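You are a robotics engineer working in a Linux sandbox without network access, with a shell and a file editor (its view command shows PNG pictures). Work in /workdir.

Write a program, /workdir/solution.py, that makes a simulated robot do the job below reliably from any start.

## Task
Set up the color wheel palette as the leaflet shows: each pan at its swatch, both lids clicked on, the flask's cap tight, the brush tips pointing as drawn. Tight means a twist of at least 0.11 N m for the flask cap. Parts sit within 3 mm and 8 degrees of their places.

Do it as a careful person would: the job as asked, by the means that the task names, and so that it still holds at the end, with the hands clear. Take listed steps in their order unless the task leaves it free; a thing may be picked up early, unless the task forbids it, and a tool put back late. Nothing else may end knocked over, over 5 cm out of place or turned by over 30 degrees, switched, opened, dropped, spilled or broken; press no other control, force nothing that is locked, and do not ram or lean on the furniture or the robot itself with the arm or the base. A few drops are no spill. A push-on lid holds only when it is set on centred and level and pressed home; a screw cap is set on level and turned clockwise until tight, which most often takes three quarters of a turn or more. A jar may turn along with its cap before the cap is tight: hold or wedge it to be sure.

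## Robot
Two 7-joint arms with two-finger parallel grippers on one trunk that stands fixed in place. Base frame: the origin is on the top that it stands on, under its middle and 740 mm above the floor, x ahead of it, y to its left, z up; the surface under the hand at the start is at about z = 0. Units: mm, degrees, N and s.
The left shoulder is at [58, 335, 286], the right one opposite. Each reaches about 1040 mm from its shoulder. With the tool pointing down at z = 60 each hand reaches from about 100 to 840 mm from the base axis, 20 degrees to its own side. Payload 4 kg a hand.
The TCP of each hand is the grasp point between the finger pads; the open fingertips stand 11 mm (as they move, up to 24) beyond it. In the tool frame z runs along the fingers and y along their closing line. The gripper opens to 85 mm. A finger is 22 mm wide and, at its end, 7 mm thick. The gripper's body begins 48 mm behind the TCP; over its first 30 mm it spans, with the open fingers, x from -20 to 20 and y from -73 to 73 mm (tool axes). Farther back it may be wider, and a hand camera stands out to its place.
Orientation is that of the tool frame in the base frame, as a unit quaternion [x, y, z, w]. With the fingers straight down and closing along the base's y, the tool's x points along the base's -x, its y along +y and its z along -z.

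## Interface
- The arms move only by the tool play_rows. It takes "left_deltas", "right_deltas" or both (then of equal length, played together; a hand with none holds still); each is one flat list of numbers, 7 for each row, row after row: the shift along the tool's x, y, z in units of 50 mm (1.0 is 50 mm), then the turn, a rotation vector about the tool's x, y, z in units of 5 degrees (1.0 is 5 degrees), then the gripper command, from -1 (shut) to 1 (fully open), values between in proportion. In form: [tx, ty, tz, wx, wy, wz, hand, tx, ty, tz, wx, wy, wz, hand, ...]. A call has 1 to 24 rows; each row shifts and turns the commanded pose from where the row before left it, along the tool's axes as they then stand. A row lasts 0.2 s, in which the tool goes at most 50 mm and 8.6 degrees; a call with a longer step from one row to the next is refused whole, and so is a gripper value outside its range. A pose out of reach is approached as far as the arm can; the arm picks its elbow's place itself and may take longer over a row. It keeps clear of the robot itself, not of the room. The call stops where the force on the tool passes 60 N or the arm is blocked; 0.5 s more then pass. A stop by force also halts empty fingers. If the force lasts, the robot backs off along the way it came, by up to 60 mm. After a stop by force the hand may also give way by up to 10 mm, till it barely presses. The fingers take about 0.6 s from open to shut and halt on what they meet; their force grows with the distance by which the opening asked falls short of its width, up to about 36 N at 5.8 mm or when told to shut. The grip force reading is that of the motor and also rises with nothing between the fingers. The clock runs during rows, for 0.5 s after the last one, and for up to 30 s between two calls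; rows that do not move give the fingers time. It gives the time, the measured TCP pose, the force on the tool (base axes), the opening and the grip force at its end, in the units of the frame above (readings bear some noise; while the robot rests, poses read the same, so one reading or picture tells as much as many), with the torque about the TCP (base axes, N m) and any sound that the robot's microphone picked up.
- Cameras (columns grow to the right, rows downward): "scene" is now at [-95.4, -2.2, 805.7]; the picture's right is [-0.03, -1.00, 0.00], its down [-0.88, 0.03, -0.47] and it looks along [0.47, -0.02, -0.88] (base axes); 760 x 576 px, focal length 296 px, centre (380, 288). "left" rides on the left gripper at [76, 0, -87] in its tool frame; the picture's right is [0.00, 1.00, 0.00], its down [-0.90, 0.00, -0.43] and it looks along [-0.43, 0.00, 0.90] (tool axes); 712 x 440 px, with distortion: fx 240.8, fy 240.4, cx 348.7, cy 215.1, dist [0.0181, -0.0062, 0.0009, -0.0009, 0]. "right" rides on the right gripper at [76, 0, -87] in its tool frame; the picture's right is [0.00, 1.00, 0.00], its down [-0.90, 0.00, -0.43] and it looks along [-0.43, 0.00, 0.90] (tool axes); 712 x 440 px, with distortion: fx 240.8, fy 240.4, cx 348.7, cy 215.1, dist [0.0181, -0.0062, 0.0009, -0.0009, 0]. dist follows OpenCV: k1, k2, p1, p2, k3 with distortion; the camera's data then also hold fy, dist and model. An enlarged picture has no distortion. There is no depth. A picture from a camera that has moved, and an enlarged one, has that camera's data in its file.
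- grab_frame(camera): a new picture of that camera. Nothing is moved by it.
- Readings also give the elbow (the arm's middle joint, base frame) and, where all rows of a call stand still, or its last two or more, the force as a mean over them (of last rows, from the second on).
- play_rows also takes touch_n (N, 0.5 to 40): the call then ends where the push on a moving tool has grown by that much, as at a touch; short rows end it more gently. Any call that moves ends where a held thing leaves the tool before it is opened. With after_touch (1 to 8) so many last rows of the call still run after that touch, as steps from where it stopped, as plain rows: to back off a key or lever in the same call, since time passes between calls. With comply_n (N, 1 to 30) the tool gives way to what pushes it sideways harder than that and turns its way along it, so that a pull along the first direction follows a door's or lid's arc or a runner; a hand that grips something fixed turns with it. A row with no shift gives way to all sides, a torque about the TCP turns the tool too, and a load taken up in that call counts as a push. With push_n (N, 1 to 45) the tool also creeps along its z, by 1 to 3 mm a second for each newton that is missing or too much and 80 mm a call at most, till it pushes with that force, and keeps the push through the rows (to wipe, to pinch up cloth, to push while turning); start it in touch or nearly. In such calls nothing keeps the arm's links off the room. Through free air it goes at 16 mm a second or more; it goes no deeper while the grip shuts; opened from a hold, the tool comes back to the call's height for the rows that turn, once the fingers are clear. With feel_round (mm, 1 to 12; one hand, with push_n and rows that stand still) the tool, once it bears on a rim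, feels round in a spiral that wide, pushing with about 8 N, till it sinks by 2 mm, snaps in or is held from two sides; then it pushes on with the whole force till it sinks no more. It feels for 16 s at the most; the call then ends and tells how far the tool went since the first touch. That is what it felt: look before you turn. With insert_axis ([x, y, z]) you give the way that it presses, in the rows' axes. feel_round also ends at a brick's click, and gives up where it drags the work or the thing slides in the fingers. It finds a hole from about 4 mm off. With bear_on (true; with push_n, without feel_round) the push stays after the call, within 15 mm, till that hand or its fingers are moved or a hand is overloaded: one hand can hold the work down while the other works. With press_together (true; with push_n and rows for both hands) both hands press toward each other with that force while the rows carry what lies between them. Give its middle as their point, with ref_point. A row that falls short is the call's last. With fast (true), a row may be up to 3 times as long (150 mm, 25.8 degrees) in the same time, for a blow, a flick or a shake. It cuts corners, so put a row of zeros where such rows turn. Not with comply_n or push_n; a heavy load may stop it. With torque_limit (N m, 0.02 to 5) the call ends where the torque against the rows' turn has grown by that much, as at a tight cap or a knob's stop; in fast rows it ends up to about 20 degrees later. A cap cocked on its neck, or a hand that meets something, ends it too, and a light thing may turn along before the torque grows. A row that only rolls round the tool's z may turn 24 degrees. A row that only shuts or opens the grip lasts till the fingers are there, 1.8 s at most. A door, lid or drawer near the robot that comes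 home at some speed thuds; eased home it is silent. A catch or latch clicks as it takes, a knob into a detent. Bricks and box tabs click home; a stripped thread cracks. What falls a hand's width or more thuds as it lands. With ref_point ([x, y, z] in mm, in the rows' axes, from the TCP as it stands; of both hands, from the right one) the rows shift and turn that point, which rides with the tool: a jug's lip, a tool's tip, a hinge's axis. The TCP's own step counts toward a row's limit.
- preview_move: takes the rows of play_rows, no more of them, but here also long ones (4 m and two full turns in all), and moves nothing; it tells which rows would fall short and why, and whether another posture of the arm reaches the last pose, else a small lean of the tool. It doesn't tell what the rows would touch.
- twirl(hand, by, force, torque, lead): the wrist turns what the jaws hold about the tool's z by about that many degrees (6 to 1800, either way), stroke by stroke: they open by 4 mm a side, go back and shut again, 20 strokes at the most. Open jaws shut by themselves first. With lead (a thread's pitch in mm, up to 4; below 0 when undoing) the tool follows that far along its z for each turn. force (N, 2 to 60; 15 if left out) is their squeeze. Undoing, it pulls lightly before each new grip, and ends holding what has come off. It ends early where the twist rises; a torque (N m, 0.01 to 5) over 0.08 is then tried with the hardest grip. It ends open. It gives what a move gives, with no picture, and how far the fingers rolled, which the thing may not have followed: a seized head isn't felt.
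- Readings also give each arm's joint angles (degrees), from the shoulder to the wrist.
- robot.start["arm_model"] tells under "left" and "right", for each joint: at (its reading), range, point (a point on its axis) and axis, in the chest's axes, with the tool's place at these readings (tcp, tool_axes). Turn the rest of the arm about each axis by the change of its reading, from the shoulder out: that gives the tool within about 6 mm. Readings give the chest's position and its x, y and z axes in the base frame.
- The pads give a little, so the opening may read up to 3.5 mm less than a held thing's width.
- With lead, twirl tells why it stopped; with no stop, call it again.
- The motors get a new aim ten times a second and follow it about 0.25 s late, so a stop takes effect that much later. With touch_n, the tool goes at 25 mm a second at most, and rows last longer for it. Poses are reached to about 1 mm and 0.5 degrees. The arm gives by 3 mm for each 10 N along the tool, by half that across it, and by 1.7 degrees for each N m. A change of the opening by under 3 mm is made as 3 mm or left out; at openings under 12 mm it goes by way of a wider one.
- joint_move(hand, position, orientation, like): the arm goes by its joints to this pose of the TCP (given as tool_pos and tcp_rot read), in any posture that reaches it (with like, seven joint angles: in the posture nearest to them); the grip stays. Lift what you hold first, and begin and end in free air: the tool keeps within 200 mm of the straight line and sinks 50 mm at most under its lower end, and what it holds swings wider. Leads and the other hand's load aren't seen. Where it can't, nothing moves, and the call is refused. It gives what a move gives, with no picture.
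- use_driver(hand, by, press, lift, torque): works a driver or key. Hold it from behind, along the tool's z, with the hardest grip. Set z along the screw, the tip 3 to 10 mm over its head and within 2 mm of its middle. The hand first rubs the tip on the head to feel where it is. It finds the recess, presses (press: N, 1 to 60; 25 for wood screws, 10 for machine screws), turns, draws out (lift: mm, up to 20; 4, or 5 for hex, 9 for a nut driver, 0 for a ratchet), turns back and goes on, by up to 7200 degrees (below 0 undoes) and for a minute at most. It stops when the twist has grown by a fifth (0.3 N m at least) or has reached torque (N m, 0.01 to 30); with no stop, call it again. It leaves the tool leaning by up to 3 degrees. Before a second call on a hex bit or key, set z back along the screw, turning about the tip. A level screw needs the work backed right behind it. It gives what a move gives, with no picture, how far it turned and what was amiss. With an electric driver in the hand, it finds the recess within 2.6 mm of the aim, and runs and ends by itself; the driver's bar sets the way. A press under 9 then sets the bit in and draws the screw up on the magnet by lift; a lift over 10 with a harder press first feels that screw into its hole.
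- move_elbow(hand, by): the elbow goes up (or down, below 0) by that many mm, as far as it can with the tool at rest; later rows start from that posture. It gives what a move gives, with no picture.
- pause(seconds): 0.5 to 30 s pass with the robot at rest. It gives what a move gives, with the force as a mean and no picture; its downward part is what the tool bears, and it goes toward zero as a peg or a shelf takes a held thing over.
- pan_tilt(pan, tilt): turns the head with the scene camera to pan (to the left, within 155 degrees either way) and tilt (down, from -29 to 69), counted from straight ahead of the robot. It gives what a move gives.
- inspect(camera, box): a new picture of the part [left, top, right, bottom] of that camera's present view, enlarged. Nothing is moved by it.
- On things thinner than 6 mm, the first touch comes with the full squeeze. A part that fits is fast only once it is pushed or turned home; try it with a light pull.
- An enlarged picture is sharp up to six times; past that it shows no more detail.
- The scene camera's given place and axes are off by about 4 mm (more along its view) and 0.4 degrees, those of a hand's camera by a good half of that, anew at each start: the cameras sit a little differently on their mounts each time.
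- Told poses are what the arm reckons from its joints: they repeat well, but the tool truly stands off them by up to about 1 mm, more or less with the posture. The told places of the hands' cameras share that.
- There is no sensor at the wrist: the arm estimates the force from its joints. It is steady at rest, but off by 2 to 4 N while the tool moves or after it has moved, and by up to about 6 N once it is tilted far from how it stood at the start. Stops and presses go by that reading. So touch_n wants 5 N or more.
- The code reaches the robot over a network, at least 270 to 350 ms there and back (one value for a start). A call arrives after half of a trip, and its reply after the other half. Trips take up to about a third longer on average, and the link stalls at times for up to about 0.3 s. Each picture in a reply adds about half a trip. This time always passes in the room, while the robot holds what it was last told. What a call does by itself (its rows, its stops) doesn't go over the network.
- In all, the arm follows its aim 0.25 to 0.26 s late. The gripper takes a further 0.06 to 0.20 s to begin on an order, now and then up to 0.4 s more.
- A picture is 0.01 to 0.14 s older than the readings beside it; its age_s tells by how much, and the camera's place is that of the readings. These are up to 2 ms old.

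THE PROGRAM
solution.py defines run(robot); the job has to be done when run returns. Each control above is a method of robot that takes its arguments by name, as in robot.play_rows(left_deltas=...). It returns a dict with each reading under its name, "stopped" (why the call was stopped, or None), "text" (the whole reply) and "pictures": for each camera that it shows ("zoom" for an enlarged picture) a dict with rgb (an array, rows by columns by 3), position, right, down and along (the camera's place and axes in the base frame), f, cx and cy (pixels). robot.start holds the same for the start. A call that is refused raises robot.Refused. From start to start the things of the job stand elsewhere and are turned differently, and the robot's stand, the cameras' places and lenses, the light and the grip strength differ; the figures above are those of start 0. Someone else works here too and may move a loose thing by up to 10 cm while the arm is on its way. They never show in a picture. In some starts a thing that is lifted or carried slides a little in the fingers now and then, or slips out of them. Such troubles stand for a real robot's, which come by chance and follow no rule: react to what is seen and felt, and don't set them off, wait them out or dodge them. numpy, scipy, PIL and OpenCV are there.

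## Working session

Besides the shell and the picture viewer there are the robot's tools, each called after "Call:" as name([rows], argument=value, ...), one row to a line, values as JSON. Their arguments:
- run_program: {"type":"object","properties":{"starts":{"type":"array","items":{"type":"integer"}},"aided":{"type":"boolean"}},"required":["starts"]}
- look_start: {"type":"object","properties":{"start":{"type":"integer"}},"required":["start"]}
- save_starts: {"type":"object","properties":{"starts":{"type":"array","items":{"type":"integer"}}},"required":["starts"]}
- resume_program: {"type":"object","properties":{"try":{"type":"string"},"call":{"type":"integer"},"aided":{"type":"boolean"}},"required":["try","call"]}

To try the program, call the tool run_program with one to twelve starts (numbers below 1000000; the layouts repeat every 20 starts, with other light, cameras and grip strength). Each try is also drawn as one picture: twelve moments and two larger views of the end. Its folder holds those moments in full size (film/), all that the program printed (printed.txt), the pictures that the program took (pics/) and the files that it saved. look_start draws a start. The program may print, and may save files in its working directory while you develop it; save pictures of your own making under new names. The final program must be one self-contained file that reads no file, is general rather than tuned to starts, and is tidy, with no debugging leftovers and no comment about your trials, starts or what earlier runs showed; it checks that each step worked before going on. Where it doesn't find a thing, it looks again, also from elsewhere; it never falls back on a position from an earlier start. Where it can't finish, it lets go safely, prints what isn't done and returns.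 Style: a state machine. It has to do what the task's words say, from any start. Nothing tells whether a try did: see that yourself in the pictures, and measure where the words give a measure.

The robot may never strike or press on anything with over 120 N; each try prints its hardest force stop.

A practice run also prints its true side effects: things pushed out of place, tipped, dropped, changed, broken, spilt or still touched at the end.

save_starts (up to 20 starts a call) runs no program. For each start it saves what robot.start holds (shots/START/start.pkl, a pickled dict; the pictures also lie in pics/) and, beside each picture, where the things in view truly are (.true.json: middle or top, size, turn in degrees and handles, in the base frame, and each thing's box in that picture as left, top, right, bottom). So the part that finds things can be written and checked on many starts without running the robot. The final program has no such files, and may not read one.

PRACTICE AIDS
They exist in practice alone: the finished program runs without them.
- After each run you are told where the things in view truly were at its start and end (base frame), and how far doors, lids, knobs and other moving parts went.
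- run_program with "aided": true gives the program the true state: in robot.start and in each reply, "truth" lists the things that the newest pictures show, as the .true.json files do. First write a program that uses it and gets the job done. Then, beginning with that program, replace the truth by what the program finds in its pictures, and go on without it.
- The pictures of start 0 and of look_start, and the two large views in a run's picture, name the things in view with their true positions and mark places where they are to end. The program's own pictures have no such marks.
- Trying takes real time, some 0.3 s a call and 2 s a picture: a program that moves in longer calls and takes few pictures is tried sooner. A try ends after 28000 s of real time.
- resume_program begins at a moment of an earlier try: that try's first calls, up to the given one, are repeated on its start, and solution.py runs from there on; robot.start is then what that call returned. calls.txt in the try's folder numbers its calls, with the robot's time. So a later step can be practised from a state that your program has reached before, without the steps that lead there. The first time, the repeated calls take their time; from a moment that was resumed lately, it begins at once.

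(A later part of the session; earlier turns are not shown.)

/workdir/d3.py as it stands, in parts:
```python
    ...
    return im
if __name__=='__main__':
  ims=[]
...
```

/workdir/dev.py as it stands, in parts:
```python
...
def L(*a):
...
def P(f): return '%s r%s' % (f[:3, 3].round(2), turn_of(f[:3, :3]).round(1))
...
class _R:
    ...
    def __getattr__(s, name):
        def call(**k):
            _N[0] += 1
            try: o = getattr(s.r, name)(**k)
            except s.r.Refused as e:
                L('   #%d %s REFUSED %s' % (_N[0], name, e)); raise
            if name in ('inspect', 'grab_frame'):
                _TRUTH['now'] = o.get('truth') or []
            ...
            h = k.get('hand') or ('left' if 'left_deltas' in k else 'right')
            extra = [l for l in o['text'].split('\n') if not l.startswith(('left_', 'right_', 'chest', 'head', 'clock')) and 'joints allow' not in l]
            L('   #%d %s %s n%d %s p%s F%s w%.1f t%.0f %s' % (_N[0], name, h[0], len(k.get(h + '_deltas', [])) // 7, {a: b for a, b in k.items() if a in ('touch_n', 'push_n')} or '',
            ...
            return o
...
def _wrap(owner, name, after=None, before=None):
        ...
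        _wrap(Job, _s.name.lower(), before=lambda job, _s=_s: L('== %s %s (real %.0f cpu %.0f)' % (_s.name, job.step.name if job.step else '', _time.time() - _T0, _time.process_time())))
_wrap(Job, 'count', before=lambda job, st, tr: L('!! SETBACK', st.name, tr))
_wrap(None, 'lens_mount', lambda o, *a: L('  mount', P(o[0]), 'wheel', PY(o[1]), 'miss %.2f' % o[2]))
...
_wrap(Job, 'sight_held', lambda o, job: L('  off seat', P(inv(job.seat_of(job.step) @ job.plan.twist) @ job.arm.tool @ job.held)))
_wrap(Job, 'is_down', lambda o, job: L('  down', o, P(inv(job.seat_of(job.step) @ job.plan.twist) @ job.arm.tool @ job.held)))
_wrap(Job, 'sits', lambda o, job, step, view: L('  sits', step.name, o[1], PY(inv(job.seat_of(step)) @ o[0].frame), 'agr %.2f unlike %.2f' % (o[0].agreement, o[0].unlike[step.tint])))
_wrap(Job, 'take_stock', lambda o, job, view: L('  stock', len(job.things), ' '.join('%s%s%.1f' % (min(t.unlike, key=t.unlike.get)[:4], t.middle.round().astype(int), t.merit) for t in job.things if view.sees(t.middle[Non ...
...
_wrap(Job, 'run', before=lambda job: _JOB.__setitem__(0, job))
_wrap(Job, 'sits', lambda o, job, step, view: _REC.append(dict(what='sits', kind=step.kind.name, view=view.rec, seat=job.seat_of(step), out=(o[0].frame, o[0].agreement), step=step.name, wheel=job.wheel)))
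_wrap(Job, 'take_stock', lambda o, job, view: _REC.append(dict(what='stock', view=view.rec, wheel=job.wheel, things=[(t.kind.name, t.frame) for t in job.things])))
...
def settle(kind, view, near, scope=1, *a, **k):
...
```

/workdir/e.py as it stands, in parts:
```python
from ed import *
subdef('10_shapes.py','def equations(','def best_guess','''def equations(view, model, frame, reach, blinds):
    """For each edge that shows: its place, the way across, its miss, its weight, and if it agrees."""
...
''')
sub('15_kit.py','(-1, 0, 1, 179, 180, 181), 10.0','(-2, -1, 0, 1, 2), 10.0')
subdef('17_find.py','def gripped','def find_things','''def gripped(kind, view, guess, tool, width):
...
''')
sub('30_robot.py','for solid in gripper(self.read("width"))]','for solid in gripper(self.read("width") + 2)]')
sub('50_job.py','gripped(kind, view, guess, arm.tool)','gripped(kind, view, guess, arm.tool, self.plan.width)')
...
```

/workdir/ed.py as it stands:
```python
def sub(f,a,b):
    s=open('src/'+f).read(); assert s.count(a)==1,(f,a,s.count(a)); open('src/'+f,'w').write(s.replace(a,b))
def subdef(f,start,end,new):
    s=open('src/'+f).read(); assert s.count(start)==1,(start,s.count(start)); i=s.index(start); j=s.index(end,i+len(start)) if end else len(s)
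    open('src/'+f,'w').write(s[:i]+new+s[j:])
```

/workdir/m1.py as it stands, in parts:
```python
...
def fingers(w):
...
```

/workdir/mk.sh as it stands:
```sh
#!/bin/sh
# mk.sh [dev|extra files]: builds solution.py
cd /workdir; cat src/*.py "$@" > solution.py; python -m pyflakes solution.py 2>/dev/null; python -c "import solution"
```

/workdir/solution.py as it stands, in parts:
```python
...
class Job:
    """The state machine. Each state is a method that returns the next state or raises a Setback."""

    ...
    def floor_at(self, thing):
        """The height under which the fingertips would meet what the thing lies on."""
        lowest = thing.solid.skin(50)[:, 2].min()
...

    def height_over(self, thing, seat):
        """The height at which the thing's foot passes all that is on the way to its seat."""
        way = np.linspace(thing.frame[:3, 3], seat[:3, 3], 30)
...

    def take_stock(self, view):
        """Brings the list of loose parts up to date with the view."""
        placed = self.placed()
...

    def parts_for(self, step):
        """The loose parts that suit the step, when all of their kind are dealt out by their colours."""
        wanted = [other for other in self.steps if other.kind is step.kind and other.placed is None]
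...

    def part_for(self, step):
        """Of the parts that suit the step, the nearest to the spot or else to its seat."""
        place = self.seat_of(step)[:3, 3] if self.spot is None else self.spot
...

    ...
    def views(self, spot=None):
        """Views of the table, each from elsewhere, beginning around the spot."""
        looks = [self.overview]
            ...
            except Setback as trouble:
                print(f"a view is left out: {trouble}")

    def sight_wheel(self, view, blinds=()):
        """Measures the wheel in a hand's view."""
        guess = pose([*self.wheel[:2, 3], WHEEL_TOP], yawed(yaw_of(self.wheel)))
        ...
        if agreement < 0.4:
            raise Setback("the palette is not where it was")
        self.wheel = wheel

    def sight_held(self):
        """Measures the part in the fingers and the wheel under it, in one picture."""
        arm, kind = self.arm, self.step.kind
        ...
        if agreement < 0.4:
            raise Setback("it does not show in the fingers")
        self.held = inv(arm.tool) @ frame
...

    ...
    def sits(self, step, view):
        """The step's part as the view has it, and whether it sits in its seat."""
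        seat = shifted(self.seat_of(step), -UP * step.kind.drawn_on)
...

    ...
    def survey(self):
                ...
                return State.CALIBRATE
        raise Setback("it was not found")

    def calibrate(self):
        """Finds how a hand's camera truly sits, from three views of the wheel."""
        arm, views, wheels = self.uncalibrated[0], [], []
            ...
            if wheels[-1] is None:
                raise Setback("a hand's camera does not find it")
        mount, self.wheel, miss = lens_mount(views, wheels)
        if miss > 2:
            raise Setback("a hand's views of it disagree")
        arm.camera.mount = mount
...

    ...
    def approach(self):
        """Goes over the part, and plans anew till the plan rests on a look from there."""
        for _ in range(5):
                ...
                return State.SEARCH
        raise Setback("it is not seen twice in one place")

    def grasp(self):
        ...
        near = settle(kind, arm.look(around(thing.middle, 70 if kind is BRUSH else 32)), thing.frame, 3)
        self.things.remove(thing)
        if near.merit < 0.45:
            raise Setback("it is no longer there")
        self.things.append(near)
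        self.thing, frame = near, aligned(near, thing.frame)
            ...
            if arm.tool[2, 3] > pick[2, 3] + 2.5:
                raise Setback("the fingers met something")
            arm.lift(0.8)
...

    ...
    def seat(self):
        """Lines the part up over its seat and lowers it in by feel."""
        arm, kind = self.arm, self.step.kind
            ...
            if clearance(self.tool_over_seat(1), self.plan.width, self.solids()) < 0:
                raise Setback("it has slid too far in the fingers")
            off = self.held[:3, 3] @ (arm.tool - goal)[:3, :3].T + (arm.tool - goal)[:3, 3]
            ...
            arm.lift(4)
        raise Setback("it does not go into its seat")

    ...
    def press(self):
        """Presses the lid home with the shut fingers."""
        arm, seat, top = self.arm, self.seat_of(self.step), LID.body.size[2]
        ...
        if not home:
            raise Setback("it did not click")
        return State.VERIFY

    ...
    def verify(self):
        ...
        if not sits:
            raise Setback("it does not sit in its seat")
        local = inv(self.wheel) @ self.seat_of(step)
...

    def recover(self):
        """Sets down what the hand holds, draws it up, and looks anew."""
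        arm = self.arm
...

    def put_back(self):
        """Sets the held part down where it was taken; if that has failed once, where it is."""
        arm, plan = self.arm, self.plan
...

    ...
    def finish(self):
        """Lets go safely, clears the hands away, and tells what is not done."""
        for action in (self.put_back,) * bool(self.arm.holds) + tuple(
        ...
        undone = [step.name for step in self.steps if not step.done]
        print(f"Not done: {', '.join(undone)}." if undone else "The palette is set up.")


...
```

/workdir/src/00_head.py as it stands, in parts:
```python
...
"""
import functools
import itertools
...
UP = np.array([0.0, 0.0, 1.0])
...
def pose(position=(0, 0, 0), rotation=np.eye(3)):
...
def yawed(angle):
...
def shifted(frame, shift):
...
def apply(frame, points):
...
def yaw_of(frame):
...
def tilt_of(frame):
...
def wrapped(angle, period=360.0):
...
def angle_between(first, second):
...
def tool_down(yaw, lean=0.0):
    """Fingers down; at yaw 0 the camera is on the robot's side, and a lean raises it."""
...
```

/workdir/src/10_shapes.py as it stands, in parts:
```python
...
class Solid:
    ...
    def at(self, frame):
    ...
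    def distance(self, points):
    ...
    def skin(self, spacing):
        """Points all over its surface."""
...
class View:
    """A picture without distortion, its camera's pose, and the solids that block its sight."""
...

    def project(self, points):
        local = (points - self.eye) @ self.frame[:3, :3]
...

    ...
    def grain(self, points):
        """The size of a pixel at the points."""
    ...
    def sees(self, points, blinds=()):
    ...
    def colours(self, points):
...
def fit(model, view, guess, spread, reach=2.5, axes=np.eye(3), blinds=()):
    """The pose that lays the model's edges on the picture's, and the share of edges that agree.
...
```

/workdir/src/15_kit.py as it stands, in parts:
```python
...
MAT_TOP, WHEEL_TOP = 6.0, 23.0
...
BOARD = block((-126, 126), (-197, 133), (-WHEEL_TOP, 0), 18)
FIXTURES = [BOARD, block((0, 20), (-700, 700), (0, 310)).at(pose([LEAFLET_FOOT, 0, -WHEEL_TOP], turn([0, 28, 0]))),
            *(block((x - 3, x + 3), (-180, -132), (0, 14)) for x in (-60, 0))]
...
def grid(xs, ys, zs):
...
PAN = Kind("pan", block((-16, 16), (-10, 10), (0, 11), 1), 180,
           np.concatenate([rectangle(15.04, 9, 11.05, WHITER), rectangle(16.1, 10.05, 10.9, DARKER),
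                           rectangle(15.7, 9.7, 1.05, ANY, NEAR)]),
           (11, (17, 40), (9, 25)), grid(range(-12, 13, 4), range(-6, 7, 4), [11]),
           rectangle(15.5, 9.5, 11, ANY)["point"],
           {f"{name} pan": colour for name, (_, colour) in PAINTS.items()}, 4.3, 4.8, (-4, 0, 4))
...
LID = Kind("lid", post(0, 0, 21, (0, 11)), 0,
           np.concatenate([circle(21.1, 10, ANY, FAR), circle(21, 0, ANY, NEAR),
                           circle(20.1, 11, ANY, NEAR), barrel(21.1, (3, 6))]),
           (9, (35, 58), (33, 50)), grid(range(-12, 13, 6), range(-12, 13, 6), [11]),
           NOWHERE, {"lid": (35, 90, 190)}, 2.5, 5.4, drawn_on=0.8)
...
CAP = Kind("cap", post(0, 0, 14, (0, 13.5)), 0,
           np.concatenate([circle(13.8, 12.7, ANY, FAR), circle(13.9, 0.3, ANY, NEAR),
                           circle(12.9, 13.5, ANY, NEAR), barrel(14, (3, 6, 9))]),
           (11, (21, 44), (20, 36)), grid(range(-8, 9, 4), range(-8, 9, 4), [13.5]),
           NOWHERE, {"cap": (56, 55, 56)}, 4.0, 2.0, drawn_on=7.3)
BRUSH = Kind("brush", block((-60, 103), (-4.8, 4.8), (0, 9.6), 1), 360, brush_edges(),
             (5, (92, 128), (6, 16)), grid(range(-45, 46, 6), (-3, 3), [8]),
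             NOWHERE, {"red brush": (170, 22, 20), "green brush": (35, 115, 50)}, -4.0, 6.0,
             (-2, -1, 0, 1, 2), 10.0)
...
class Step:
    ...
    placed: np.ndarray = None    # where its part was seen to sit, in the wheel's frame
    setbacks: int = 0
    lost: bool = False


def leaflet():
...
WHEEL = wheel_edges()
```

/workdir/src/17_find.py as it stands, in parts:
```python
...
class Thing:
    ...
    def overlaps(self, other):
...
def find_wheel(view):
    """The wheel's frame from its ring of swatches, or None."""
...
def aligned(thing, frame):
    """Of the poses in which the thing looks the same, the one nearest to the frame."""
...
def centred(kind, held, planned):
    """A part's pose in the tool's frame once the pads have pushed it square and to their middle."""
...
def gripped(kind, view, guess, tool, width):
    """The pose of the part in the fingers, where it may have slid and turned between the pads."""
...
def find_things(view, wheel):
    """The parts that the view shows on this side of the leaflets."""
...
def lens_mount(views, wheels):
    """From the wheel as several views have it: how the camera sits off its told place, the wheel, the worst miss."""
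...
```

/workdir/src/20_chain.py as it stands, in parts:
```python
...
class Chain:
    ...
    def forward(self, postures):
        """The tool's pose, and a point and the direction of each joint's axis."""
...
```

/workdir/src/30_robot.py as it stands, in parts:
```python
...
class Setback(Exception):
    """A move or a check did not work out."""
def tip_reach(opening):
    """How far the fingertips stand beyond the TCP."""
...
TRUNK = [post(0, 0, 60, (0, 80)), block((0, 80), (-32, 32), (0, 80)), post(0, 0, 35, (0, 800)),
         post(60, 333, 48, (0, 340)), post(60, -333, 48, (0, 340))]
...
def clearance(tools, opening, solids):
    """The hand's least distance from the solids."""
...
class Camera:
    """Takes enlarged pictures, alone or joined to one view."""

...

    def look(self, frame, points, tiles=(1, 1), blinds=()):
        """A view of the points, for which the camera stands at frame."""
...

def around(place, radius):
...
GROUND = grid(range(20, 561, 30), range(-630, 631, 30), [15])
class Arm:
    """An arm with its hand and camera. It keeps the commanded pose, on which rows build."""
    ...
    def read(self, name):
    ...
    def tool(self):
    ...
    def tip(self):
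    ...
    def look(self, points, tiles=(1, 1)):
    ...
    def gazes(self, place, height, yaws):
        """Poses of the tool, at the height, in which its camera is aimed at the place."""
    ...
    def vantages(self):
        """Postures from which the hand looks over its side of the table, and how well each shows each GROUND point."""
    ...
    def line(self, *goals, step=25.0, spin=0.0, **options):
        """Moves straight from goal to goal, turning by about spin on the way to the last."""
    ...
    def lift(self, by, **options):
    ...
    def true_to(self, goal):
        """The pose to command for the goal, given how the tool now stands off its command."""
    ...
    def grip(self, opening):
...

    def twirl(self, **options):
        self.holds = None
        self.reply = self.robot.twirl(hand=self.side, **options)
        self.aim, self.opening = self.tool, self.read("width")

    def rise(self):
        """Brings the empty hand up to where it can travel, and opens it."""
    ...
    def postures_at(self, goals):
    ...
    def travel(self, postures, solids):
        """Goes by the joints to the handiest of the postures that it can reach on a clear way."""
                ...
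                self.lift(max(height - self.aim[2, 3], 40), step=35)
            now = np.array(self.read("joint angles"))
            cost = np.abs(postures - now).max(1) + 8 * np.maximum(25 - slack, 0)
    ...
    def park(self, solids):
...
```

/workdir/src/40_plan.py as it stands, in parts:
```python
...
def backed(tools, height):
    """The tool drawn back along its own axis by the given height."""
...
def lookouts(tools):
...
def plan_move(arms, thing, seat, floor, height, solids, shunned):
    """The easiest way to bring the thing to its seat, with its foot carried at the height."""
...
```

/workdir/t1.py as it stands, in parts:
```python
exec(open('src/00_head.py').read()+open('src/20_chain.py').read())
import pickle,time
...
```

```bash
cd /workdir; cat > src/50_job.py <<'EOF'


# ------------------------------------------------------------------ the job

class State(Enum):
    SURVEY = auto()
    CALIBRATE = auto()
    CHOOSE = auto()
    SEARCH = auto()
    APPROACH = auto()
    GRASP = auto()
    CARRY = auto()
    SEAT = auto()
    RELEASE = auto()
    PRESS = auto()
    SCREW = auto()
    UNSCREW = auto()
    VERIFY = auto()
    RECOVER = auto()
    INSPECT = auto()
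    END = auto()


MOST_SETBACKS = 12    # for one step, and for the work between the steps
MOST_INSPECTIONS = 3
TOUCH = 7.0
LID_PUSH = 38.0
CAP_TORQUE, CAP_PITCH = 0.17, 2.4
LEAST_TURN = 270.0    # of a cap that is not cocked


class Job:
    """The state machine. Each state is a method that returns the next state or raises a Setback."""

    def __init__(self, robot):
        self.robot, self.head = robot, Camera(robot, "scene")
        self.arms = [Arm(robot, side) for side in ("left", "right")]
        self.arm, self.uncalibrated = self.arms[0], self.arms[::-1]
        self.steps, self.things, self.wheel = leaflet(), [], None
        self.step = self.thing = self.plan = None
        self.held = None    # the part in the tool's frame
        self.spot = None    # where the part was last known to be
        self.shunned, self.looked_from, self.setbacks, self.inspections = [], [], 0, 0

    def run(self):
        state = State.SURVEY
        while state is not State.END:
            try:
                state = getattr(self, state.name.lower())()
            except (Setback, self.robot.Refused) as trouble:
                self.count(state, trouble)
                state = State.RECOVER if self.setbacks < MOST_SETBACKS else State.END
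        self.finish()

    def count(self, state, trouble):
        """Books a setback on the step, or on the whole job when there is no step to go on with."""
        print(f"{self.step.name if self.step else 'palette'}, {state.name.lower()}: {trouble}")
        if self.step is None or self.step.setbacks >= MOST_SETBACKS:
            self.setbacks += 1
        else:
            self.step.setbacks += 6 if state is State.SEARCH else 1

    # ---- what is known of the table

    def seat_of(self, step):
        return self.wheel @ (step.under.placed @ step.seat if step.under else step.seat)

    def placed(self, *but):
        return [step.kind.body.at(self.wheel @ step.placed) for step in self.steps
                if step.placed is not None and step not in but]

    def solids(self, but=None):
        if self.wheel is None:
            return TRUNK
        return [*(thing.solid for thing in self.things if thing is not but), *self.placed(),
                *(solid.at(self.wheel) for solid in FIXTURES), *TRUNK]

    def floor_at(self, thing):
        """The height under which the fingertips would meet what the thing lies on."""
        lowest = thing.solid.skin(50)[:, 2].min()
        local = apply(inv(self.wheel), thing.middle) * (1, 1, 0)
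        ground = WHEEL_TOP + 4.5 * (norm(local) < 115) if BOARD.distance(local) <= 0 else MAT_TOP
        return max(min(ground, lowest + 4.5 * (ground > WHEEL_TOP)), lowest - 6 * (thing.kind is BRUSH))

    def height_over(self, thing, seat):
        """The height at which the thing's foot passes all that is on the way to its seat."""
        way = np.linspace(thing.frame[:3, 3], seat[:3, 3], 30)
        tops = [WHEEL_TOP + 14.5, thing.frame[2, 3], seat[2, 3] + thing.kind.sunk]
        for solid in (*self.placed(), *(other.solid for other in self.things if other is not thing)):
            way[:, 2] = solid.frame[2, 3]
            if solid.distance(way).min() < (110 if thing.kind is BRUSH else 55):
                tops.append(solid.skin(50)[:, 2].max())
        return max(tops) + 12

    def take_stock(self, view):
        """Brings the list of loose parts up to date with the view."""
        placed = self.placed()
        found = [thing for thing in find_things(view, self.wheel)
                 if not any(solid.distance(thing.middle) < 2 for solid in placed)]
        for old in self.things:
            new = next((thing for thing in found if thing.overlaps(old)), None)
            if new is None and view.sees(apply(old.frame, old.kind.spots), [*placed, *TRUNK]).all():
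                old = settle(old.kind, view, old.frame, 8)
                if old.merit > 0.45 and not any(old.overlaps(thing) for thing in found):
                    found.append(old)
            elif new is None:
                found.append(old)
            elif old.grain < 0.7 * new.grain and norm(new.middle - old.middle) < 4 + 12 * new.grain:
                found[found.index(new)] = old
        self.things = found

    def parts_for(self, step):
        """The loose parts that suit the step, when all of their kind are dealt out by their colours."""
        wanted = [other for other in self.steps if other.kind is step.kind and other.placed is None]
        things = [thing for thing in self.things if thing.kind is step.kind]
        costs = np.reshape([min(thing.unlike[other.tint], 0.7) - 0.2 * thing.merit
                            for other in wanted for thing in things], (len(wanted), len(things)))
        return [things[column] for row, column in zip(*linear_sum_assignment(costs))
                if wanted[row].tint == step.tint and things[column].unlike[step.tint] < 0.6]

    def part_for(self, step):
        """Of the parts that suit the step, the nearest to the spot or else to its seat."""
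        place = self.seat_of(step)[:3, 3] if self.spot is None else self.spot
        return min(self.parts_for(step), key=lambda thing: norm(thing.middle - place), default=None)

    # ---- looking

    def go(self, arm, postures):
        """Makes the arm the working one, with the other out of its way, and brings it to one of the postures."""
        for other in self.arms:
            if other is not arm:
                self.arm = other
                other.park(self.solids())
        self.arm = arm
        arm.travel(postures, self.solids())

    def gaze(self, arm, place, radius, height, yaws, tiles=(1, 1)):
        self.go(arm, arm.postures_at(arm.gazes(place, height, yaws)))
        return arm.look(around(place, radius), tiles)

    def overview(self):
        for self.arm in sorted(self.arms, key=lambda arm: arm is not self.arm):
            self.arm.park(self.solids())
        self.robot.pan_tilt(pan=0, tilt=62)
        frame = View([self.robot.grab_frame(camera="scene")["pictures"]["scene"]]).told
        return self.head.look(frame, grid((0, 560), (-600, 600), [0]), (3, 2))

    def sweep(self, weights, count):
        """Hands' views, each from a fresh vantage that shows most of the ground that still weighs."""
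        for _ in range(count):
            gains = {(arm, index): gain * (1.3 if arm is self.arm else 1) for arm in self.arms
                     for index, gain in enumerate(arm.vantages[1] @ weights) if (arm, index) not in self.looked_from}
            self.looked_from.append(max(gains, key=gains.get))
            arm, index = self.looked_from[-1]
            posture, shown = (each[index] for each in arm.vantages)
            try:
                self.go(arm, posture[None])
            except Setback as trouble:
                print(f"a view is left out: {trouble}")
                continue
            yield arm.look(GROUND[shown * weights >= 0.2 * max(shown * weights)], (2, 2))
            weights = weights * (1 - 0.8 * shown)

    def views(self, spot=None):
        """Views of the table, each from elsewhere, beginning around the spot."""
        distances = norm(GROUND - ([300, 0, 0] if spot is None else spot), axis=1)
        if spot is not None:
            yield from self.sweep(np.exp(-(distances / 100) ** 2), 3)
        yield self.overview()
        yield from self.sweep(np.exp(-distances / 500), 14)

    def sight_wheel(self, view, blinds=()):
        """Measures the wheel in a hand's view."""
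        guess = pose([*self.wheel[:2, 3], WHEEL_TOP], yawed(yaw_of(self.wheel)))
        wheel, agreement = fit(WHEEL, view, guess, (2, 2, 1.5, 0.3, 0.3, 1), blinds=[*self.placed(), *blinds])
        if agreement < 0.4:
            raise Setback("the palette is not where it was")
        self.wheel = wheel

    def sight_held(self):
        """Measures the part in the fingers and the wheel under it, in one picture."""
        arm, kind = self.arm, self.step.kind
        guess = arm.tool @ self.held
        marks = around(self.seat_of(self.step)[:3, 3], 100 if kind is BRUSH else 45)
        view = arm.look(np.vstack([marks, around(apply(guess, UP * kind.patch[0]), max(kind.body.size[:2]) / 2 + 8)]))
        frame, agreement = gripped(kind, view, guess, arm.tool, self.plan.width)
        if agreement < 0.4:
            raise Setback("it does not show in the fingers")
        self.held = inv(arm.tool) @ frame
        self.sight_wheel(view, [kind.body.at(frame)])

    def sits(self, step, view, leeway=1.0):
        """The step's part as the view has it, and whether it sits in its seat."""
        seat = shifted(self.seat_of(step), -UP * step.kind.drawn_on)
        thing = settle(step.kind, view.behind(self.placed(step, step.under)), seat, 2)
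        off = inv(seat) @ thing.frame
        turned = abs(wrapped(yaw_of(off), step.kind.period)) if step.kind.period else 0
        worst = max(norm(off[:2, 3]) / 2, abs(off[2, 3]) / 1.8, tilt_of(off) / 5, turned / 5)
        return thing, thing.agreement > 0.35 and thing.unlike[step.tint] < 0.7 and worst < leeway

    # ---- poses of the tool

    def over_seat(self, height):
        """The tool's pose with the held part at the height over its seat."""
        return shifted(self.seat_of(self.step), UP * height) @ self.plan.twist @ inv(self.held)

    def height_of_held(self):
        return (self.arm.tool @ self.held - self.seat_of(self.step))[2, 3]

    def upright(self, height, opening):
        """The tool pointing straight down, with its fingertips at the height over the seat."""
        yaw = yaw_of(self.arm.aim @ pose(rotation=tool_down(0).T))
        return pose(self.seat_of(self.step)[:3, 3] + UP * (height + tip_reach(opening)), tool_down(yaw))

    # ---- the states

    def survey(self):
        for view in self.views():
            self.wheel = find_wheel(view)
            if self.wheel is not None:
                self.take_stock(view)
                return State.CALIBRATE
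        self.setbacks += 5
        raise Setback("it was not found")

    def calibrate(self):
        """Finds how a hand's camera truly sits, from three views of the wheel."""
        arm, views, wheels = self.uncalibrated[0], [], []
        for yaws in ((70, 50, 30), (0, -15, 15), (-70, -50, -30)):
            views.append(self.gaze(arm, self.wheel[:3, 3], 120, 165 + 5 * self.setbacks, arm.sign * np.array(yaws)))
            wheels.append(find_wheel(views[-1]))
            if wheels[-1] is None:
                raise Setback("a hand's camera does not find it")
        mount, self.wheel, miss = lens_mount(views, wheels)
        if miss > 2:
            raise Setback("a hand's views of it disagree")
        arm.camera.mount = mount
        self.uncalibrated.remove(arm)
        return State.CALIBRATE if self.uncalibrated else State.CHOOSE

    def choose(self):
        """Takes up the first step that is still open."""
        step = next((step for step in self.steps if step.placed is None and step.setbacks < MOST_SETBACKS
                     and (step.under is None or step.under.placed is not None)), None)
        if step is not self.step:
            self.step, self.spot, self.shunned, self.looked_from = step, None, [], []
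        if step is None:
            return State.INSPECT
        self.thing = self.part_for(step)
        return State.SEARCH if self.thing is None else State.APPROACH

    def search(self):
        for view in self.views(self.spot):
            wheel = find_wheel(view)
            if wheel is not None and norm((wheel - self.wheel)[:2, 3]) > 2 + 20 * view.grain(wheel[:3, 3]) ** 2:
                self.wheel = pose([*wheel[:2, 3], WHEEL_TOP], yawed(yaw_of(wheel)))
            self.take_stock(view)
            if self.part_for(self.step):
                return State.CHOOSE
        raise Setback("it was not found")

    def approach(self):
        """Goes over the part, and plans anew till the plan rests on a look from there."""
        for _ in range(5):
            thing, seat = self.thing, self.seat_of(self.step)
            self.spot, self.plan = thing.middle, None
            self.plan = plan = plan_move(self.arms, thing, seat, self.floor_at(thing), self.height_over(thing, seat),
                                         self.solids(thing), self.shunned)
            arm = plan.arm
            if (arm is self.arm and thing.grain < 0.5 and np.abs(plan.posture - arm.read("joint angles")).max() < 12
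                    and norm((lookouts(thing.frame @ plan.grasp) - arm.tool)[:3, 3]) < 30):
                return State.GRASP
            self.go(arm, plan.posture[None])
            self.take_stock(arm.look(around(thing.middle, 115 if thing.kind is BRUSH else 90)))
            self.plan, self.thing = None, self.part_for(self.step)
            if self.thing is None:
                return State.SEARCH
        raise Setback("it is not seen twice in one place")

    def grasp(self):
        """Looks at the part from close by, feels for the ground beside it, and takes it."""
        arm, plan, thing, kind = self.arm, self.plan, self.thing, self.step.kind
        pick, over = thing.frame @ plan.grasp, kind.body.size[2] - kind.hold + 14
        arm.opening = plan.opening
        arm.line(lookouts(pick), backed(pick, over), step=30)
        near = settle(kind, arm.look(around(thing.middle, 70 if kind is BRUSH else 32)), thing.frame, 3)
        frame = aligned(near, thing.frame)
        self.things = [other for other in self.things if other is not thing] + [near] * bool(near.merit > 0.45)
        if near not in self.parts_for(self.step) or norm(near.middle - thing.middle) > 8 \
                or angle_between(frame, thing.frame) > 10:
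            self.plan = None
            raise Setback("it is not where it was seen")
        self.things.remove(near)
        near.frame, self.thing = frame, near
        pick, growth = frame @ plan.grasp, tip_reach(plan.width) - tip_reach(plan.opening)
        arm.line(arm.true_to(backed(pick, over - 10)))
        arm.line(arm.true_to(backed(pick, -growth - 3)), step=4, touch_n=TOUCH)
        higher = max(arm.tool[2, 3] + growth + 0.8 - pick[2, 3], 0)
        if higher > 4.5:
            raise Setback("the fingers met something")
        arm.line(arm.true_to(backed(pick, higher)))
        arm.take(plan.width)
        self.held = centred(kind, inv(arm.tool) @ frame, inv(plan.grasp))
        return State.CARRY

    def carry(self):
        arm, plan = self.arm, self.plan
        arm.lift(plan.height - self.thing.frame[2, 3], step=12)
        arm.line(self.over_seat(plan.height - self.seat_of(self.step)[2, 3]), spin=plan.spin)
        return State.SEAT

    def seat(self):
        """Lines the part up over its seat and lowers it in by feel."""
        arm, kind, misses = self.arm, self.step.kind, 0
        for _ in range(10):
            self.sight_held()
            goal = self.over_seat(kind.sunk + 3)
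            if clearance(self.over_seat(1), self.plan.width, self.solids()) < 0:
                raise Setback("it has slid too far in the fingers")
            off = ((arm.tool - goal) @ self.held)[:3, 3]
            if norm(off[:2]) > 1.0 or abs(off[2]) > 2 or angle_between(arm.tool, goal) > 2:
                arm.line(arm.true_to(shifted(goal, UP * 4)))
                arm.line(arm.true_to(goal), step=2)
                continue
            highest = max(kind.sunk - (2.3 if misses < 2 else 1.1), 1.8)
            arm.line(*(arm.true_to(self.over_seat(height)) for height in (kind.sunk + 1, -6)), step=1.5, touch_n=TOUCH)
            if self.height_of_held() > highest:
                arm.lift(-6, step=1.2, touch_n=TOUCH + 2)
            if -3.5 < self.height_of_held() <= highest:
                return State.SCREW if kind is CAP else State.RELEASE
            misses += 1
            arm.lift(kind.sunk + 3 - (arm.aim @ self.held - self.seat_of(self.step))[2, 3])
        raise Setback("it does not go into its seat")

    def release(self):
        self.spot, self.held = self.seat_of(self.step)[:3, 3], None
        self.arm.grip(self.plan.width + 7)
        return State.PRESS if self.step.kind is LID else State.VERIFY

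    def press(self):
        """Presses the lid home with the shut fingers."""
        arm, top = self.arm, LID.body.size[2]
        arm.lift(top + 12)
        arm.grip(0)
        arm.line(self.upright(top + 5, 0))
        arm.line(arm.true_to(self.upright(top - 28, 0)), step=1.5, touch_n=LID_PUSH)
        arm.line(self.upright(top + 3, 0), step=8)
        arm.grip(LID.body.size[0] + 14)
        if "snap" not in arm.heard:
            raise Setback("it did not click")
        return State.VERIFY

    def screw(self):
        """Turns the cap till it is tight."""
        arm, width, turned = self.arm, CAP.body.size[0], 0
        self.spot, self.held = self.seat_of(self.step)[:3, 3], None
        upright = self.upright(CAP.hold, width)
        if angle_between(arm.tool, upright) > 1.5:
            arm.grip(width + 10)
            arm.line(arm.true_to(upright), step=3)
        for _ in range(3):
            turned += arm.twirl(by=720, torque=CAP_TORQUE, lead=CAP_PITCH)
            if arm.reply["stopped"]:
                break
        if "torque asked for" in str(arm.reply["stopped"]) and turned > LEAST_TURN:
            arm.grip(width + 14)
            return State.VERIFY
        self.count(State.SCREW, "it does not get tight on its thread")
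        return State.UNSCREW if self.step.setbacks < MOST_SETBACKS else State.RECOVER

    def unscrew(self):
        """Takes a cocked cap off again."""
        arm = self.arm
        arm.twirl(by=-1440, lead=-CAP_PITCH)
        arm.take(CAP.body.size[0])
        self.held = inv(self.upright(CAP.hold, arm.holds)) @ self.seat_of(self.step) @ self.plan.twist
        arm.line(self.over_seat(CAP.sunk + 10), step=4)
        return State.SEAT

    def verify(self):
        """Lifts the hand off the part and sees whether it sits in its seat."""
        arm, step, seat = self.arm, self.step, self.seat_of(self.step)
        arm.lift(seat[2, 3] + step.kind.body.size[2] + 14 - arm.tip[2])
        view = arm.look(around(self.spot, 100 if step.kind is BRUSH else 50))
        self.sight_wheel(view, [step.kind.body.at(seat)])
        thing, sits = self.sits(step, view, 2 if step.under else 1)
        if not sits:
            self.things += [thing] * bool(thing.merit > 0.5)
            raise Setback("it does not sit in its seat")
        seat = inv(self.wheel) @ self.seat_of(step)
        step.placed = shifted(seat, (inv(self.wheel) @ thing.frame - seat)[:3, 3] * (1, 1, 0))
        self.plan = None
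        return State.CHOOSE

    def recover(self):
        """Sets down what the hand holds, draws it up, and looks anew."""
        arm = self.arm
        if self.plan is not None:
            self.shunned.append((self.plan.arm, self.thing.frame @ self.plan.grasp))
        if arm.holds:
            self.put_back()
        elif self.held is not None:
            self.spot = arm.tip * (1, 1, 0) + UP * WHEEL_TOP
        self.held = self.plan = None
        if arm.opening < arm.read("width") + 1:
            arm.grip(arm.read("width") + 7)
        arm.rise()
        if self.uncalibrated:
            return State.SURVEY
        return State.SEARCH if self.step and self.step.setbacks < MOST_SETBACKS else State.CHOOSE

    def put_back(self):
        """Sets the held part down where it was taken; if that has failed once, where it is."""
        arm, plan = self.arm, self.plan
        self.plan, self.spot = None, arm.tip * (1, 1, 0) + UP * WHEEL_TOP
        if plan is not None:
            self.spot, back = self.thing.middle, self.thing.frame @ plan.grasp
            high = shifted(back, UP * (plan.height - self.thing.frame[2, 3]))
            arm.lift(max(high[2, 3] - arm.aim[2, 3], 0), step=12)
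            arm.line(high, spin=0 if norm((high - arm.aim)[:2, 3]) < 5 else -plan.spin)
        arm.lift(-max(arm.tip[2], 0), step=3, touch_n=TOUCH)
        arm.grip(arm.holds + 7)

    def inspect(self):
        """Looks the palette over; what is not seen in its seat from any of three sides is taken up again."""
        covered = [step.under for step in self.steps if step.placed is not None]
        doubted = [step for step in self.steps if step.placed is not None and step not in covered]
        for yaws in ((0, -20, 20), (60, 80, 40), (-60, -80, -40)):
            if doubted:
                view = self.gaze(self.arm, apply(self.wheel, [0, -30, 0]), 165, 190, yaws, (2, 2))
                self.sight_wheel(view)
                doubted = [step for step in doubted if not self.sits(step, view, 2)[1]]
        for step in self.steps:
            step.placed, step.setbacks = None if step in doubted else step.placed, 0
        self.inspections += 1
        done = all(step.placed is not None for step in self.steps)
        return State.END if done or self.inspections >= MOST_INSPECTIONS else State.CHOOSE

    def finish(self):
        """Lets go safely, clears the hands away, and tells what is not done."""
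        for arm in sorted(self.arms, key=lambda arm: arm is not self.arm):
            try:
                if arm.holds:
                    self.put_back()
                arm.park(self.solids())
            except (Setback, self.robot.Refused) as trouble:
                print(f"{arm.side} hand, clearing away: {trouble}")
        undone = [step.name for step in self.steps if step.placed is None]
        print(f"Not done: {', '.join(undone)}." if undone else "The palette is set up.")


def run(robot):
    Job(robot).run()
EOF
python - <<'EOF'
from ed import *
sub('15_kit.py','''    setbacks: int = 0
    lost: bool = False
''','''    setbacks: int = 0
''')
sub('10_shapes.py','''    def project(self, points):''','''    def behind(self, solids):
        """The same view with more solids in its way."""
        view = copy.copy(self)
        view.blinds = [*self.blinds, *solids]
        return view

    def project(self, points):''')
sub('00_head.py','import functools','import copy\nimport functools')
sub('30_robot.py','''    def twirl(self, **options):
        self.holds = None
        self.reply = self.robot.twirl(hand=self.side, **options)
        self.aim, self.opening = self.tool, self.read("width")
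''','''    def take(self, width):
        """Shuts the fingers on a thing of that width."""
        self.grip(0)
        if abs(self.read("width") - width) > 3.5:
            raise Setback("the fingers did not close on it")
        self.holds, self.heard = self.read("width"), ""

    def twirl(self, **options):
        """Turns what the fingers hold, stroke by stroke; tells by how much."""
        self.holds = None
        self.reply = self.robot.twirl(hand=self.side, **options)
        self.aim, self.opening = self.tool, self.read("width")
        return abs(self.reply["fingers rolled"])
''')
s=open('dev.py').read()
s=s.replace("""_wrap(Job, 'is_down', lambda o, job: L('  down', o, P(""","""_wrap(Job, 'height_of_held', lambda o, job: L('  down', P(""")
s=s.replace("_wrap(Job, 'count', before=lambda job, st, tr: L('!! SETBACK', st.name, tr))","_wrap(Job, 'count', before=lambda job, st, tr: L('!! SETBACK', st.name, tr))")
s=s.replace("lambda o, job, step, view: L('  sits'","lambda o, job, step, view, *a: L('  sits'").replace("lambda o, job, step, view: _REC","lambda o, job, step, view, *a: _REC")
s=s.replace("step=step.name, wheel=job.wheel)","step=step.name, wheel=job.wheel, placed=[(b.frame, b.size, b.corner) for b in job.placed(step, step.under)])")
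s=s.replace("            extra = [","            if name == 'twirl': L('   keys', [k for k in o if not k.startswith(('left', 'right'))], repr(o.get('fingers rolled')))\n            extra = [")
open('dev.py','w').write(s)
EOF
./mk.sh dev.py; cat p1.py
```

```text
from dd import *
import time,sys
for f in ('00_head','10_shapes','15_kit','17_find','20_chain','30_robot','40_plan'): exec(open(f'src/{f}.py').read())
class R: pass
for r in RUNS[int(sys.argv[1])::2]:
    n=int(r[-2:])%20; rb=R(); rb.start=pickle.load(open(f'shots/{n}/start.pkl','rb')); arms=[Arm(rb,s) for s in ('left','right')]
    o,t=survey(r); v=View(o['scene']); W=find_wheel(v); F=find_things(v,W)
    for k in ('left2','right2'):
        if k in o: F+=[x for x in find_things(View(o[k]),W) if not any(norm(x.middle-y.middle)<25 for y in F)]
    fixed=TRUNK+[BOARD.at(W),Solid(W@pose([LEAFLET_FOOT+10,0,-WHEEL_TOP],turn([0,28,0])),(20,1400,310))]
    placed=[]; out=''; t0=time.time()
    for st in leaflet():
        c=[x for x in F if x.kind is st.kind and x.unlike[st.tint]<.45 and x.unlike[st.tint]<=x.oddness+.01]
        seat=W@(st.under.seat@st.seat if st.under else st.seat)
        if not c: out+=' [%s missing]'%st.name; continue
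        th=c[0]; F.remove(th)
        p=plan_move(arms,th,seat,6,max(50,seat[2,3]+20,75*(st.kind is not PAN)),fixed+placed+[x.solid for x in F],[])
        placed.append(st.kind.body.at(seat))
        if p is None: out+=' [%s NONE %s]'%(st.name,th.frame[:3,3].round()); continue
        lean=np.degrees(np.arcsin(p.grasp[2,0]))
        if abs(lean)>1 or p.width==32 or p.opening-p.width<10 or p.detour or (p.arm.side=='left')!=(st.kind is PAN): out+=' %s%s:%s l%.0f w%.0f/%.0f s%.0f%s;'%(st.name[:5],th.frame[:2,3].astype(int),p.arm.side[0],lean,p.width,p.opening,p.spin,'d'*int(p.detour*2))
    print(r[-2:],len(F),'%.0fs'%(time.time()-t0),out,flush=True)
```

```bash
cd /workdir; python - <<'EOF'
from ed import *
J='50_job.py'
sub(J,'''        return max(min(ground, lowest + 4.5 * (ground > WHEEL_TOP)), lowest - 6 * (thing.kind is BRUSH))''',
'''        return np.clip(ground, lowest - 6 * (thing.kind is BRUSH), lowest + 4.5 * (ground > WHEEL_TOP))''')
sub(J,'''        if self.step is None or self.step.setbacks >= MOST_SETBACKS:
            self.setbacks += 1
        else:
            self.step.setbacks += 6 if state is State.SEARCH else 1
''','''        account = self.step if self.step and self.step.setbacks < MOST_SETBACKS else self
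        account.setbacks += MOST_SETBACKS // 2 if state in (State.SURVEY, State.SEARCH) else 1
''')
sub(J,'''        self.setbacks += 5
''','')
subdef(J,'    def go(self, arm','    def gaze(','''    def park(self, but=None):
        """Takes the hands out of the way, the working one first."""
        for arm in sorted(self.arms, key=lambda arm: arm is not self.arm):
            if arm is not but:
                self.arm = arm
                arm.park(self.solids())

    def go(self, arm, postures):
        """Makes the arm the working one and brings it to one of the postures."""
        self.park(but=arm)
        self.arm = arm
        arm.travel(postures, self.solids())

''')
sub(J,'''        for self.arm in sorted(self.arms, key=lambda arm: arm is not self.arm):
            self.arm.park(self.solids())
''','''        with contextlib.suppress(Setback):
            self.park()
''')
sub('00_head.py','import copy','import contextlib\nimport copy')
sub(J,'''        if "snap" not in arm.heard:
            raise Setback("it did not click")
''','')
sub(J,'''        if not sits:
            self.things += [thing] * bool(thing.merit > 0.5)
            raise Setback("it does not sit in its seat")
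''','''        if not sits or step.kind is LID and "snap" not in arm.heard:
            if thing.merit > 0.5:
                self.things.append(thing)
            raise Setback("it did not click" if sits else "it does not sit in its seat")
''')
sub(J,'''        if arm.opening < arm.read("width") + 1:''','''        if arm.opening == 0:''')
sub(J,'''        self.things = [other for other in self.things if other is not thing] + [near] * bool(near.merit > 0.45)
''','''        self.things.remove(thing)
        if near.merit > 0.45:
            self.things.append(near)
''')
sub(J,'''        for step in self.steps:
            step.placed, step.setbacks = None if step in doubted else step.placed, 0
''','''        for step in doubted:
            print(f"{step.name}, inspect: it is no longer in its seat")
            step.placed = None
        for step in self.steps:
            step.setbacks = 0
''')
EOF
./mk.sh dev.py
cat > p2.py <<'EOF'
from rp import *
import time
class R: pass
rb=R(); rb.start=pickle.load(open('shots/0/start.pkl','rb')); arms=[Arm(rb,s) for s in ('left','right')]
t0=time.time()
for a in arms: print(a.side,a.vantages[1].shape,time.time()-t0)
best=np.maximum(*[a.vantages[1].max(0) for a in arms]).reshape(19,43)
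for row in best[::-1]: print(''.join('%d'%min(9,10*x) for x in row[::-1]))
w=np.exp(-norm(GROUND-[300,0,0],axis=1)/500); used=[]; cur=arms[0]; tot=np.zeros(len(w))
for k in range(14):
    g={(a,i):x*(1.3 if a is cur else 1) for a in arms for i,x in enumerate(a.vantages[1]@w) if (a,i) not in used}
    cur,i=max(g,key=g.get); used.append((cur,i)); sh=cur.vantages[1][i]; w=w*(1-.8*sh); tot=np.maximum(tot,sh)
    T=cur.chain.forward(cur.vantages[0][i][None])[0][0]
    print(cur.side,T[:3,3].round(),round(float(yaw_of(T@pose(rotation=tool_down(0).T)))),round(180-tilt_of(T)),cur.vantages[0][i].round(),(tot>.5).mean().round(2))
for row in tot.reshape(19,43)[::-1]: print(''.join('%d'%min(9,10*x) for x in row[::-1]))
EOF
python p2.py
```

```text
left (421, 817) 0.6701843738555908
right (424, 817) 1.322394609451294
9999999999999999999999999999999999999999999
9999999999999999999999999999999999999999999
9999999999999999999999999999999999999999999
9999999999999999999999999999999999999999999
9999999999999999999999999999999999999999999
9999999999999999999999999999999999999999999
9999999999999999999999999999999999999999999
9999999999999999999999999999999999999999999
9999999999999999999999999999999999999999999
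9999999999999999999999999999999999999999999
9999999999999999999999999999999999999999999
9999999999999999999999999999999999999999999
9999999999999999999999999999999999999999999
9999999999999999999999999999999999999999999
9999999999999999999999999999999999999999999
9999999999999999999999999999999999999999999
9999999990009999999900099999999000999999999
9999999990009999999000009999999000999999999
9999999990009999999000009999999000999999999
left [375.  50. 220.] 0 25 [  4.  46. -55.  78.  16.  88. 123.] 0.28
left [300. -50. 220.] 135 25 [ 19.  19. -55. 117.  46.  37. -58.] 0.41
left [375. 450. 220.] 45 25 [-61.  38. -55.  93.  15.  85. 138.] 0.6
right [ 300. -350.  220.] 90 25 [ -26.    8.  -55.  126.   31.   66. -137.] 0.81
right [225.  50. 220.] 0 25 [ 20.  41. -55.  88.   9.  75. 107.] 0.85
right [ 300. -350.  220.] 135 25 [-63. -30. -54. 139. -15.  40. -27.] 0.85
left [450. 450. 220.] 45 25 [-52.  46. -55.  78.  19.  91. 133.] 0.89
left [225. 450. 220.] -90 25 [-86. -30. -55. 139.  -5.  46. -55.] 0.92
left [375. -50. 220.] -135 25 [  36.   46.  -55.   79.   54.   93. -140.] 0.92
left [150. -50. 220.] 0 25 [ 25.  36. -55.  97.   5.  68. 102.] 0.93
right [ 300. -550.  220.] -90 25 [-92.  34. -55.  99.   8.  76. 125.] 0.95
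right [ 300. -450.  220.] 90 25 [ -52.    3.  -55.  129.   34.   56. -114.] 0.95
left [300. 350. 220.] -90 25 [ -26.    8.  -55.  126.   31.   66. -137.] 0.95
left [375.  50. 220.] 180 25 [ 14.  21. -55. 115.  52.  54. -98.] 0.95
2349999969999889999999999998766777777666665
3499999999999999999999999999878899998888877
4999999999999999999999999999989999999999997
9999999999999999999999999999999999999999998
6999999999999999999999999999999999999999999
8999999999999999999999999999999999999999999
9999999999999999999999999999999999999999999
9999999999999999999999999999999999999999999
9999999999999999999999999999999999999999999
9999999999999999999999999999999999999999999
9999999999999999999999999999999999999999999
9999999999999999999999999999999999999999999
9999999999999999999999999999999999999999999
9999999999988999999999999999999999999999999
9999999999978999999999999999998999999999998
9999999999998999999999999999998999999999997
9999999880007899999900099999998000888888887
8999999970006799999000009999998000777777766
7789999980005788999000009999997000555555554
```

```bash
cd /workdir; nproc; cat > p3.py <<'EOF'
from rp import *
import time, multiprocessing as mp
class R: pass
rb=R(); rb.start=pickle.load(open('shots/0/start.pkl','rb')); arms=[Arm(rb,s) for s in ('left','right')]
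def one(a):
    kn,x,y,seed=a; rng=np.random.default_rng(seed)
    W=pose([rng.choice([290,340]),rng.choice([-77,23,123]),23])
    S=leaflet(); c=[s for s in S if s.kind.name==kn]; st=c[rng.integers(len(c))]; k=st.kind
    seat=lambda s: W@(s.under.seat@s.seat if s.under else s.seat)
    placed=[s.kind.body.at(seat(s)) for s in S[:S.index(st)]]
    th=Thing(k,pose([x,y,3+k.raised],yawed(rng.uniform(0,360))),1,{},0.2)
    fixed=TRUNK+[s.at(W) for s in FIXTURES]
    if min(s.distance(th.solid.skin(10)).min() for s in fixed)<8: return ' '
    try: p=plan_move(arms,th,seat(st),3,max(50,seat(st)[2,3]+20,75*(k is not PAN)),fixed+placed,[])
    except Setback: return '#'
    lean=abs(np.degrees(np.arcsin(p.grasp[2,0])))
    return '.' if lean<1 else '%d'%round(lean/10)
if __name__=='__main__':
  with mp.Pool() as P:
    for kn in sys.argv[1:]:
        ys=range(600,-1,-25) if kn=='pan' else range(0,-601,-25); xs=range(475,0,-25)
        o=P.map(one,[(kn,x,y,x*1000+abs(y)) for x in xs for y in ys])
        print(kn,ys)
        for i,x in enumerate(xs): print('%3d '%x+' '.join(o[i*len(ys):(i+1)*len(ys)]))
EOF
time OMP_NUM_THREADS=1 timeout 560 python p3.py pan cup
```

```text
2
pan range(600, -1, -25)
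475 .     .       .     . . . . .     .       .      
450 .   . . . . .     .           .       .          
425 . . . . . . . . . . . 1 .   . . . .     .        
400 . . . . . . . . . . . . . . . .   .   .          
375 1 1 . 1 1 . . . . . . . . . . .     .   .        
350 . . . . . . . . . . . . . .     .   .            
325 . . 1 1 . . . . . . . . . . .   . .              
300 . 2 . 1 . . 1 . 1 . . 1 .   .         .          
275 . . 1 1 . . 1 1 1 1 2 2 1 1 1 1 .   . .          
250 . . 1 1 . 1 2 1 1 2 2 2 2 2 2   2 1   . .        
225 . . 1 1 1 1 1 2 2 2 2 2 2   2 1                  
200 1 1 2 1 2 2 3 3 2 3 3 3 2   2 2   1 1   .        
175 2 2 2 2 2 2 3 3 2 3 3 3 3 3       2       . . . .
150 2 2 2 2 3 2 3 3 3 3 4 3 4 3   2 . .       .   .  
125 2 2 2 2 3 4 3 4 3 4     4 4 3 3 . . 2 . . . . . .
100 2 2 4 3 4 3 3 3 #         4 # 3 . . . 1 1 1 3    
 75 4 3 3 4 4 4 4 #             # 3 . . . . . 1      
 50 2 2 3 4 # 4 # #             4 # . . . . . 1      
 25 # # # 4 4 # # # #         # # # . . . . 2        
cup range(0, -601, -25)
475                       . . . .     .       .     .
450         .       .             .     . . . . .   .
425           . .     .   . . . . . . . . . . . . . .
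400                 .   . . . . . . . . . . . . . . .
375               . . .   . . . . . . . . . . . . . .
350               . . . .   . . . . . . . . . . . . .
325         . .     . . . . . . . . . . . . . . . . .
300             .   . .   1 1 1 1 1 1 . . . . . . . .
275         .               1 1 1 1 1 1 1 . 1 . . . 1
250             .   1 1 1 1 2 2 2 2 1 1 1 1 1 1 1 1 .
225         .     1 1     2 2 2 2 2 2 2 1 1 1 1 1 1 1
200           1     2 2 2 2 2 3 3 2 2 2 2 1 1 1 1 1 1
175 . . . . .       2 2 3 3 3 3 3 3 3 2 2 2 2 2 2 1 2
150   .   .     1 2     3 3 3 4 4 3 3 3 2 2 2 2 2 1 2
125 . . . . 1 1 2 2 . 3 3 4       4 4 3 3 2 3 2 3 2 2
100     . . 1 1 2 2 . 3 4           4 4 3 3 3 2 3 3 3
 75       1 1 1 2 2 . 3 4             # 4 # 3 3 3 3 3
 50       1 . 2 2 . . 3 4             # # 4 # 3 4 4 3
 25         1 . . . . 4 4           # # # 4 # 4 3 4 4
real	1m10.526s
user	2m4.591s
sys	0m4.362s
```

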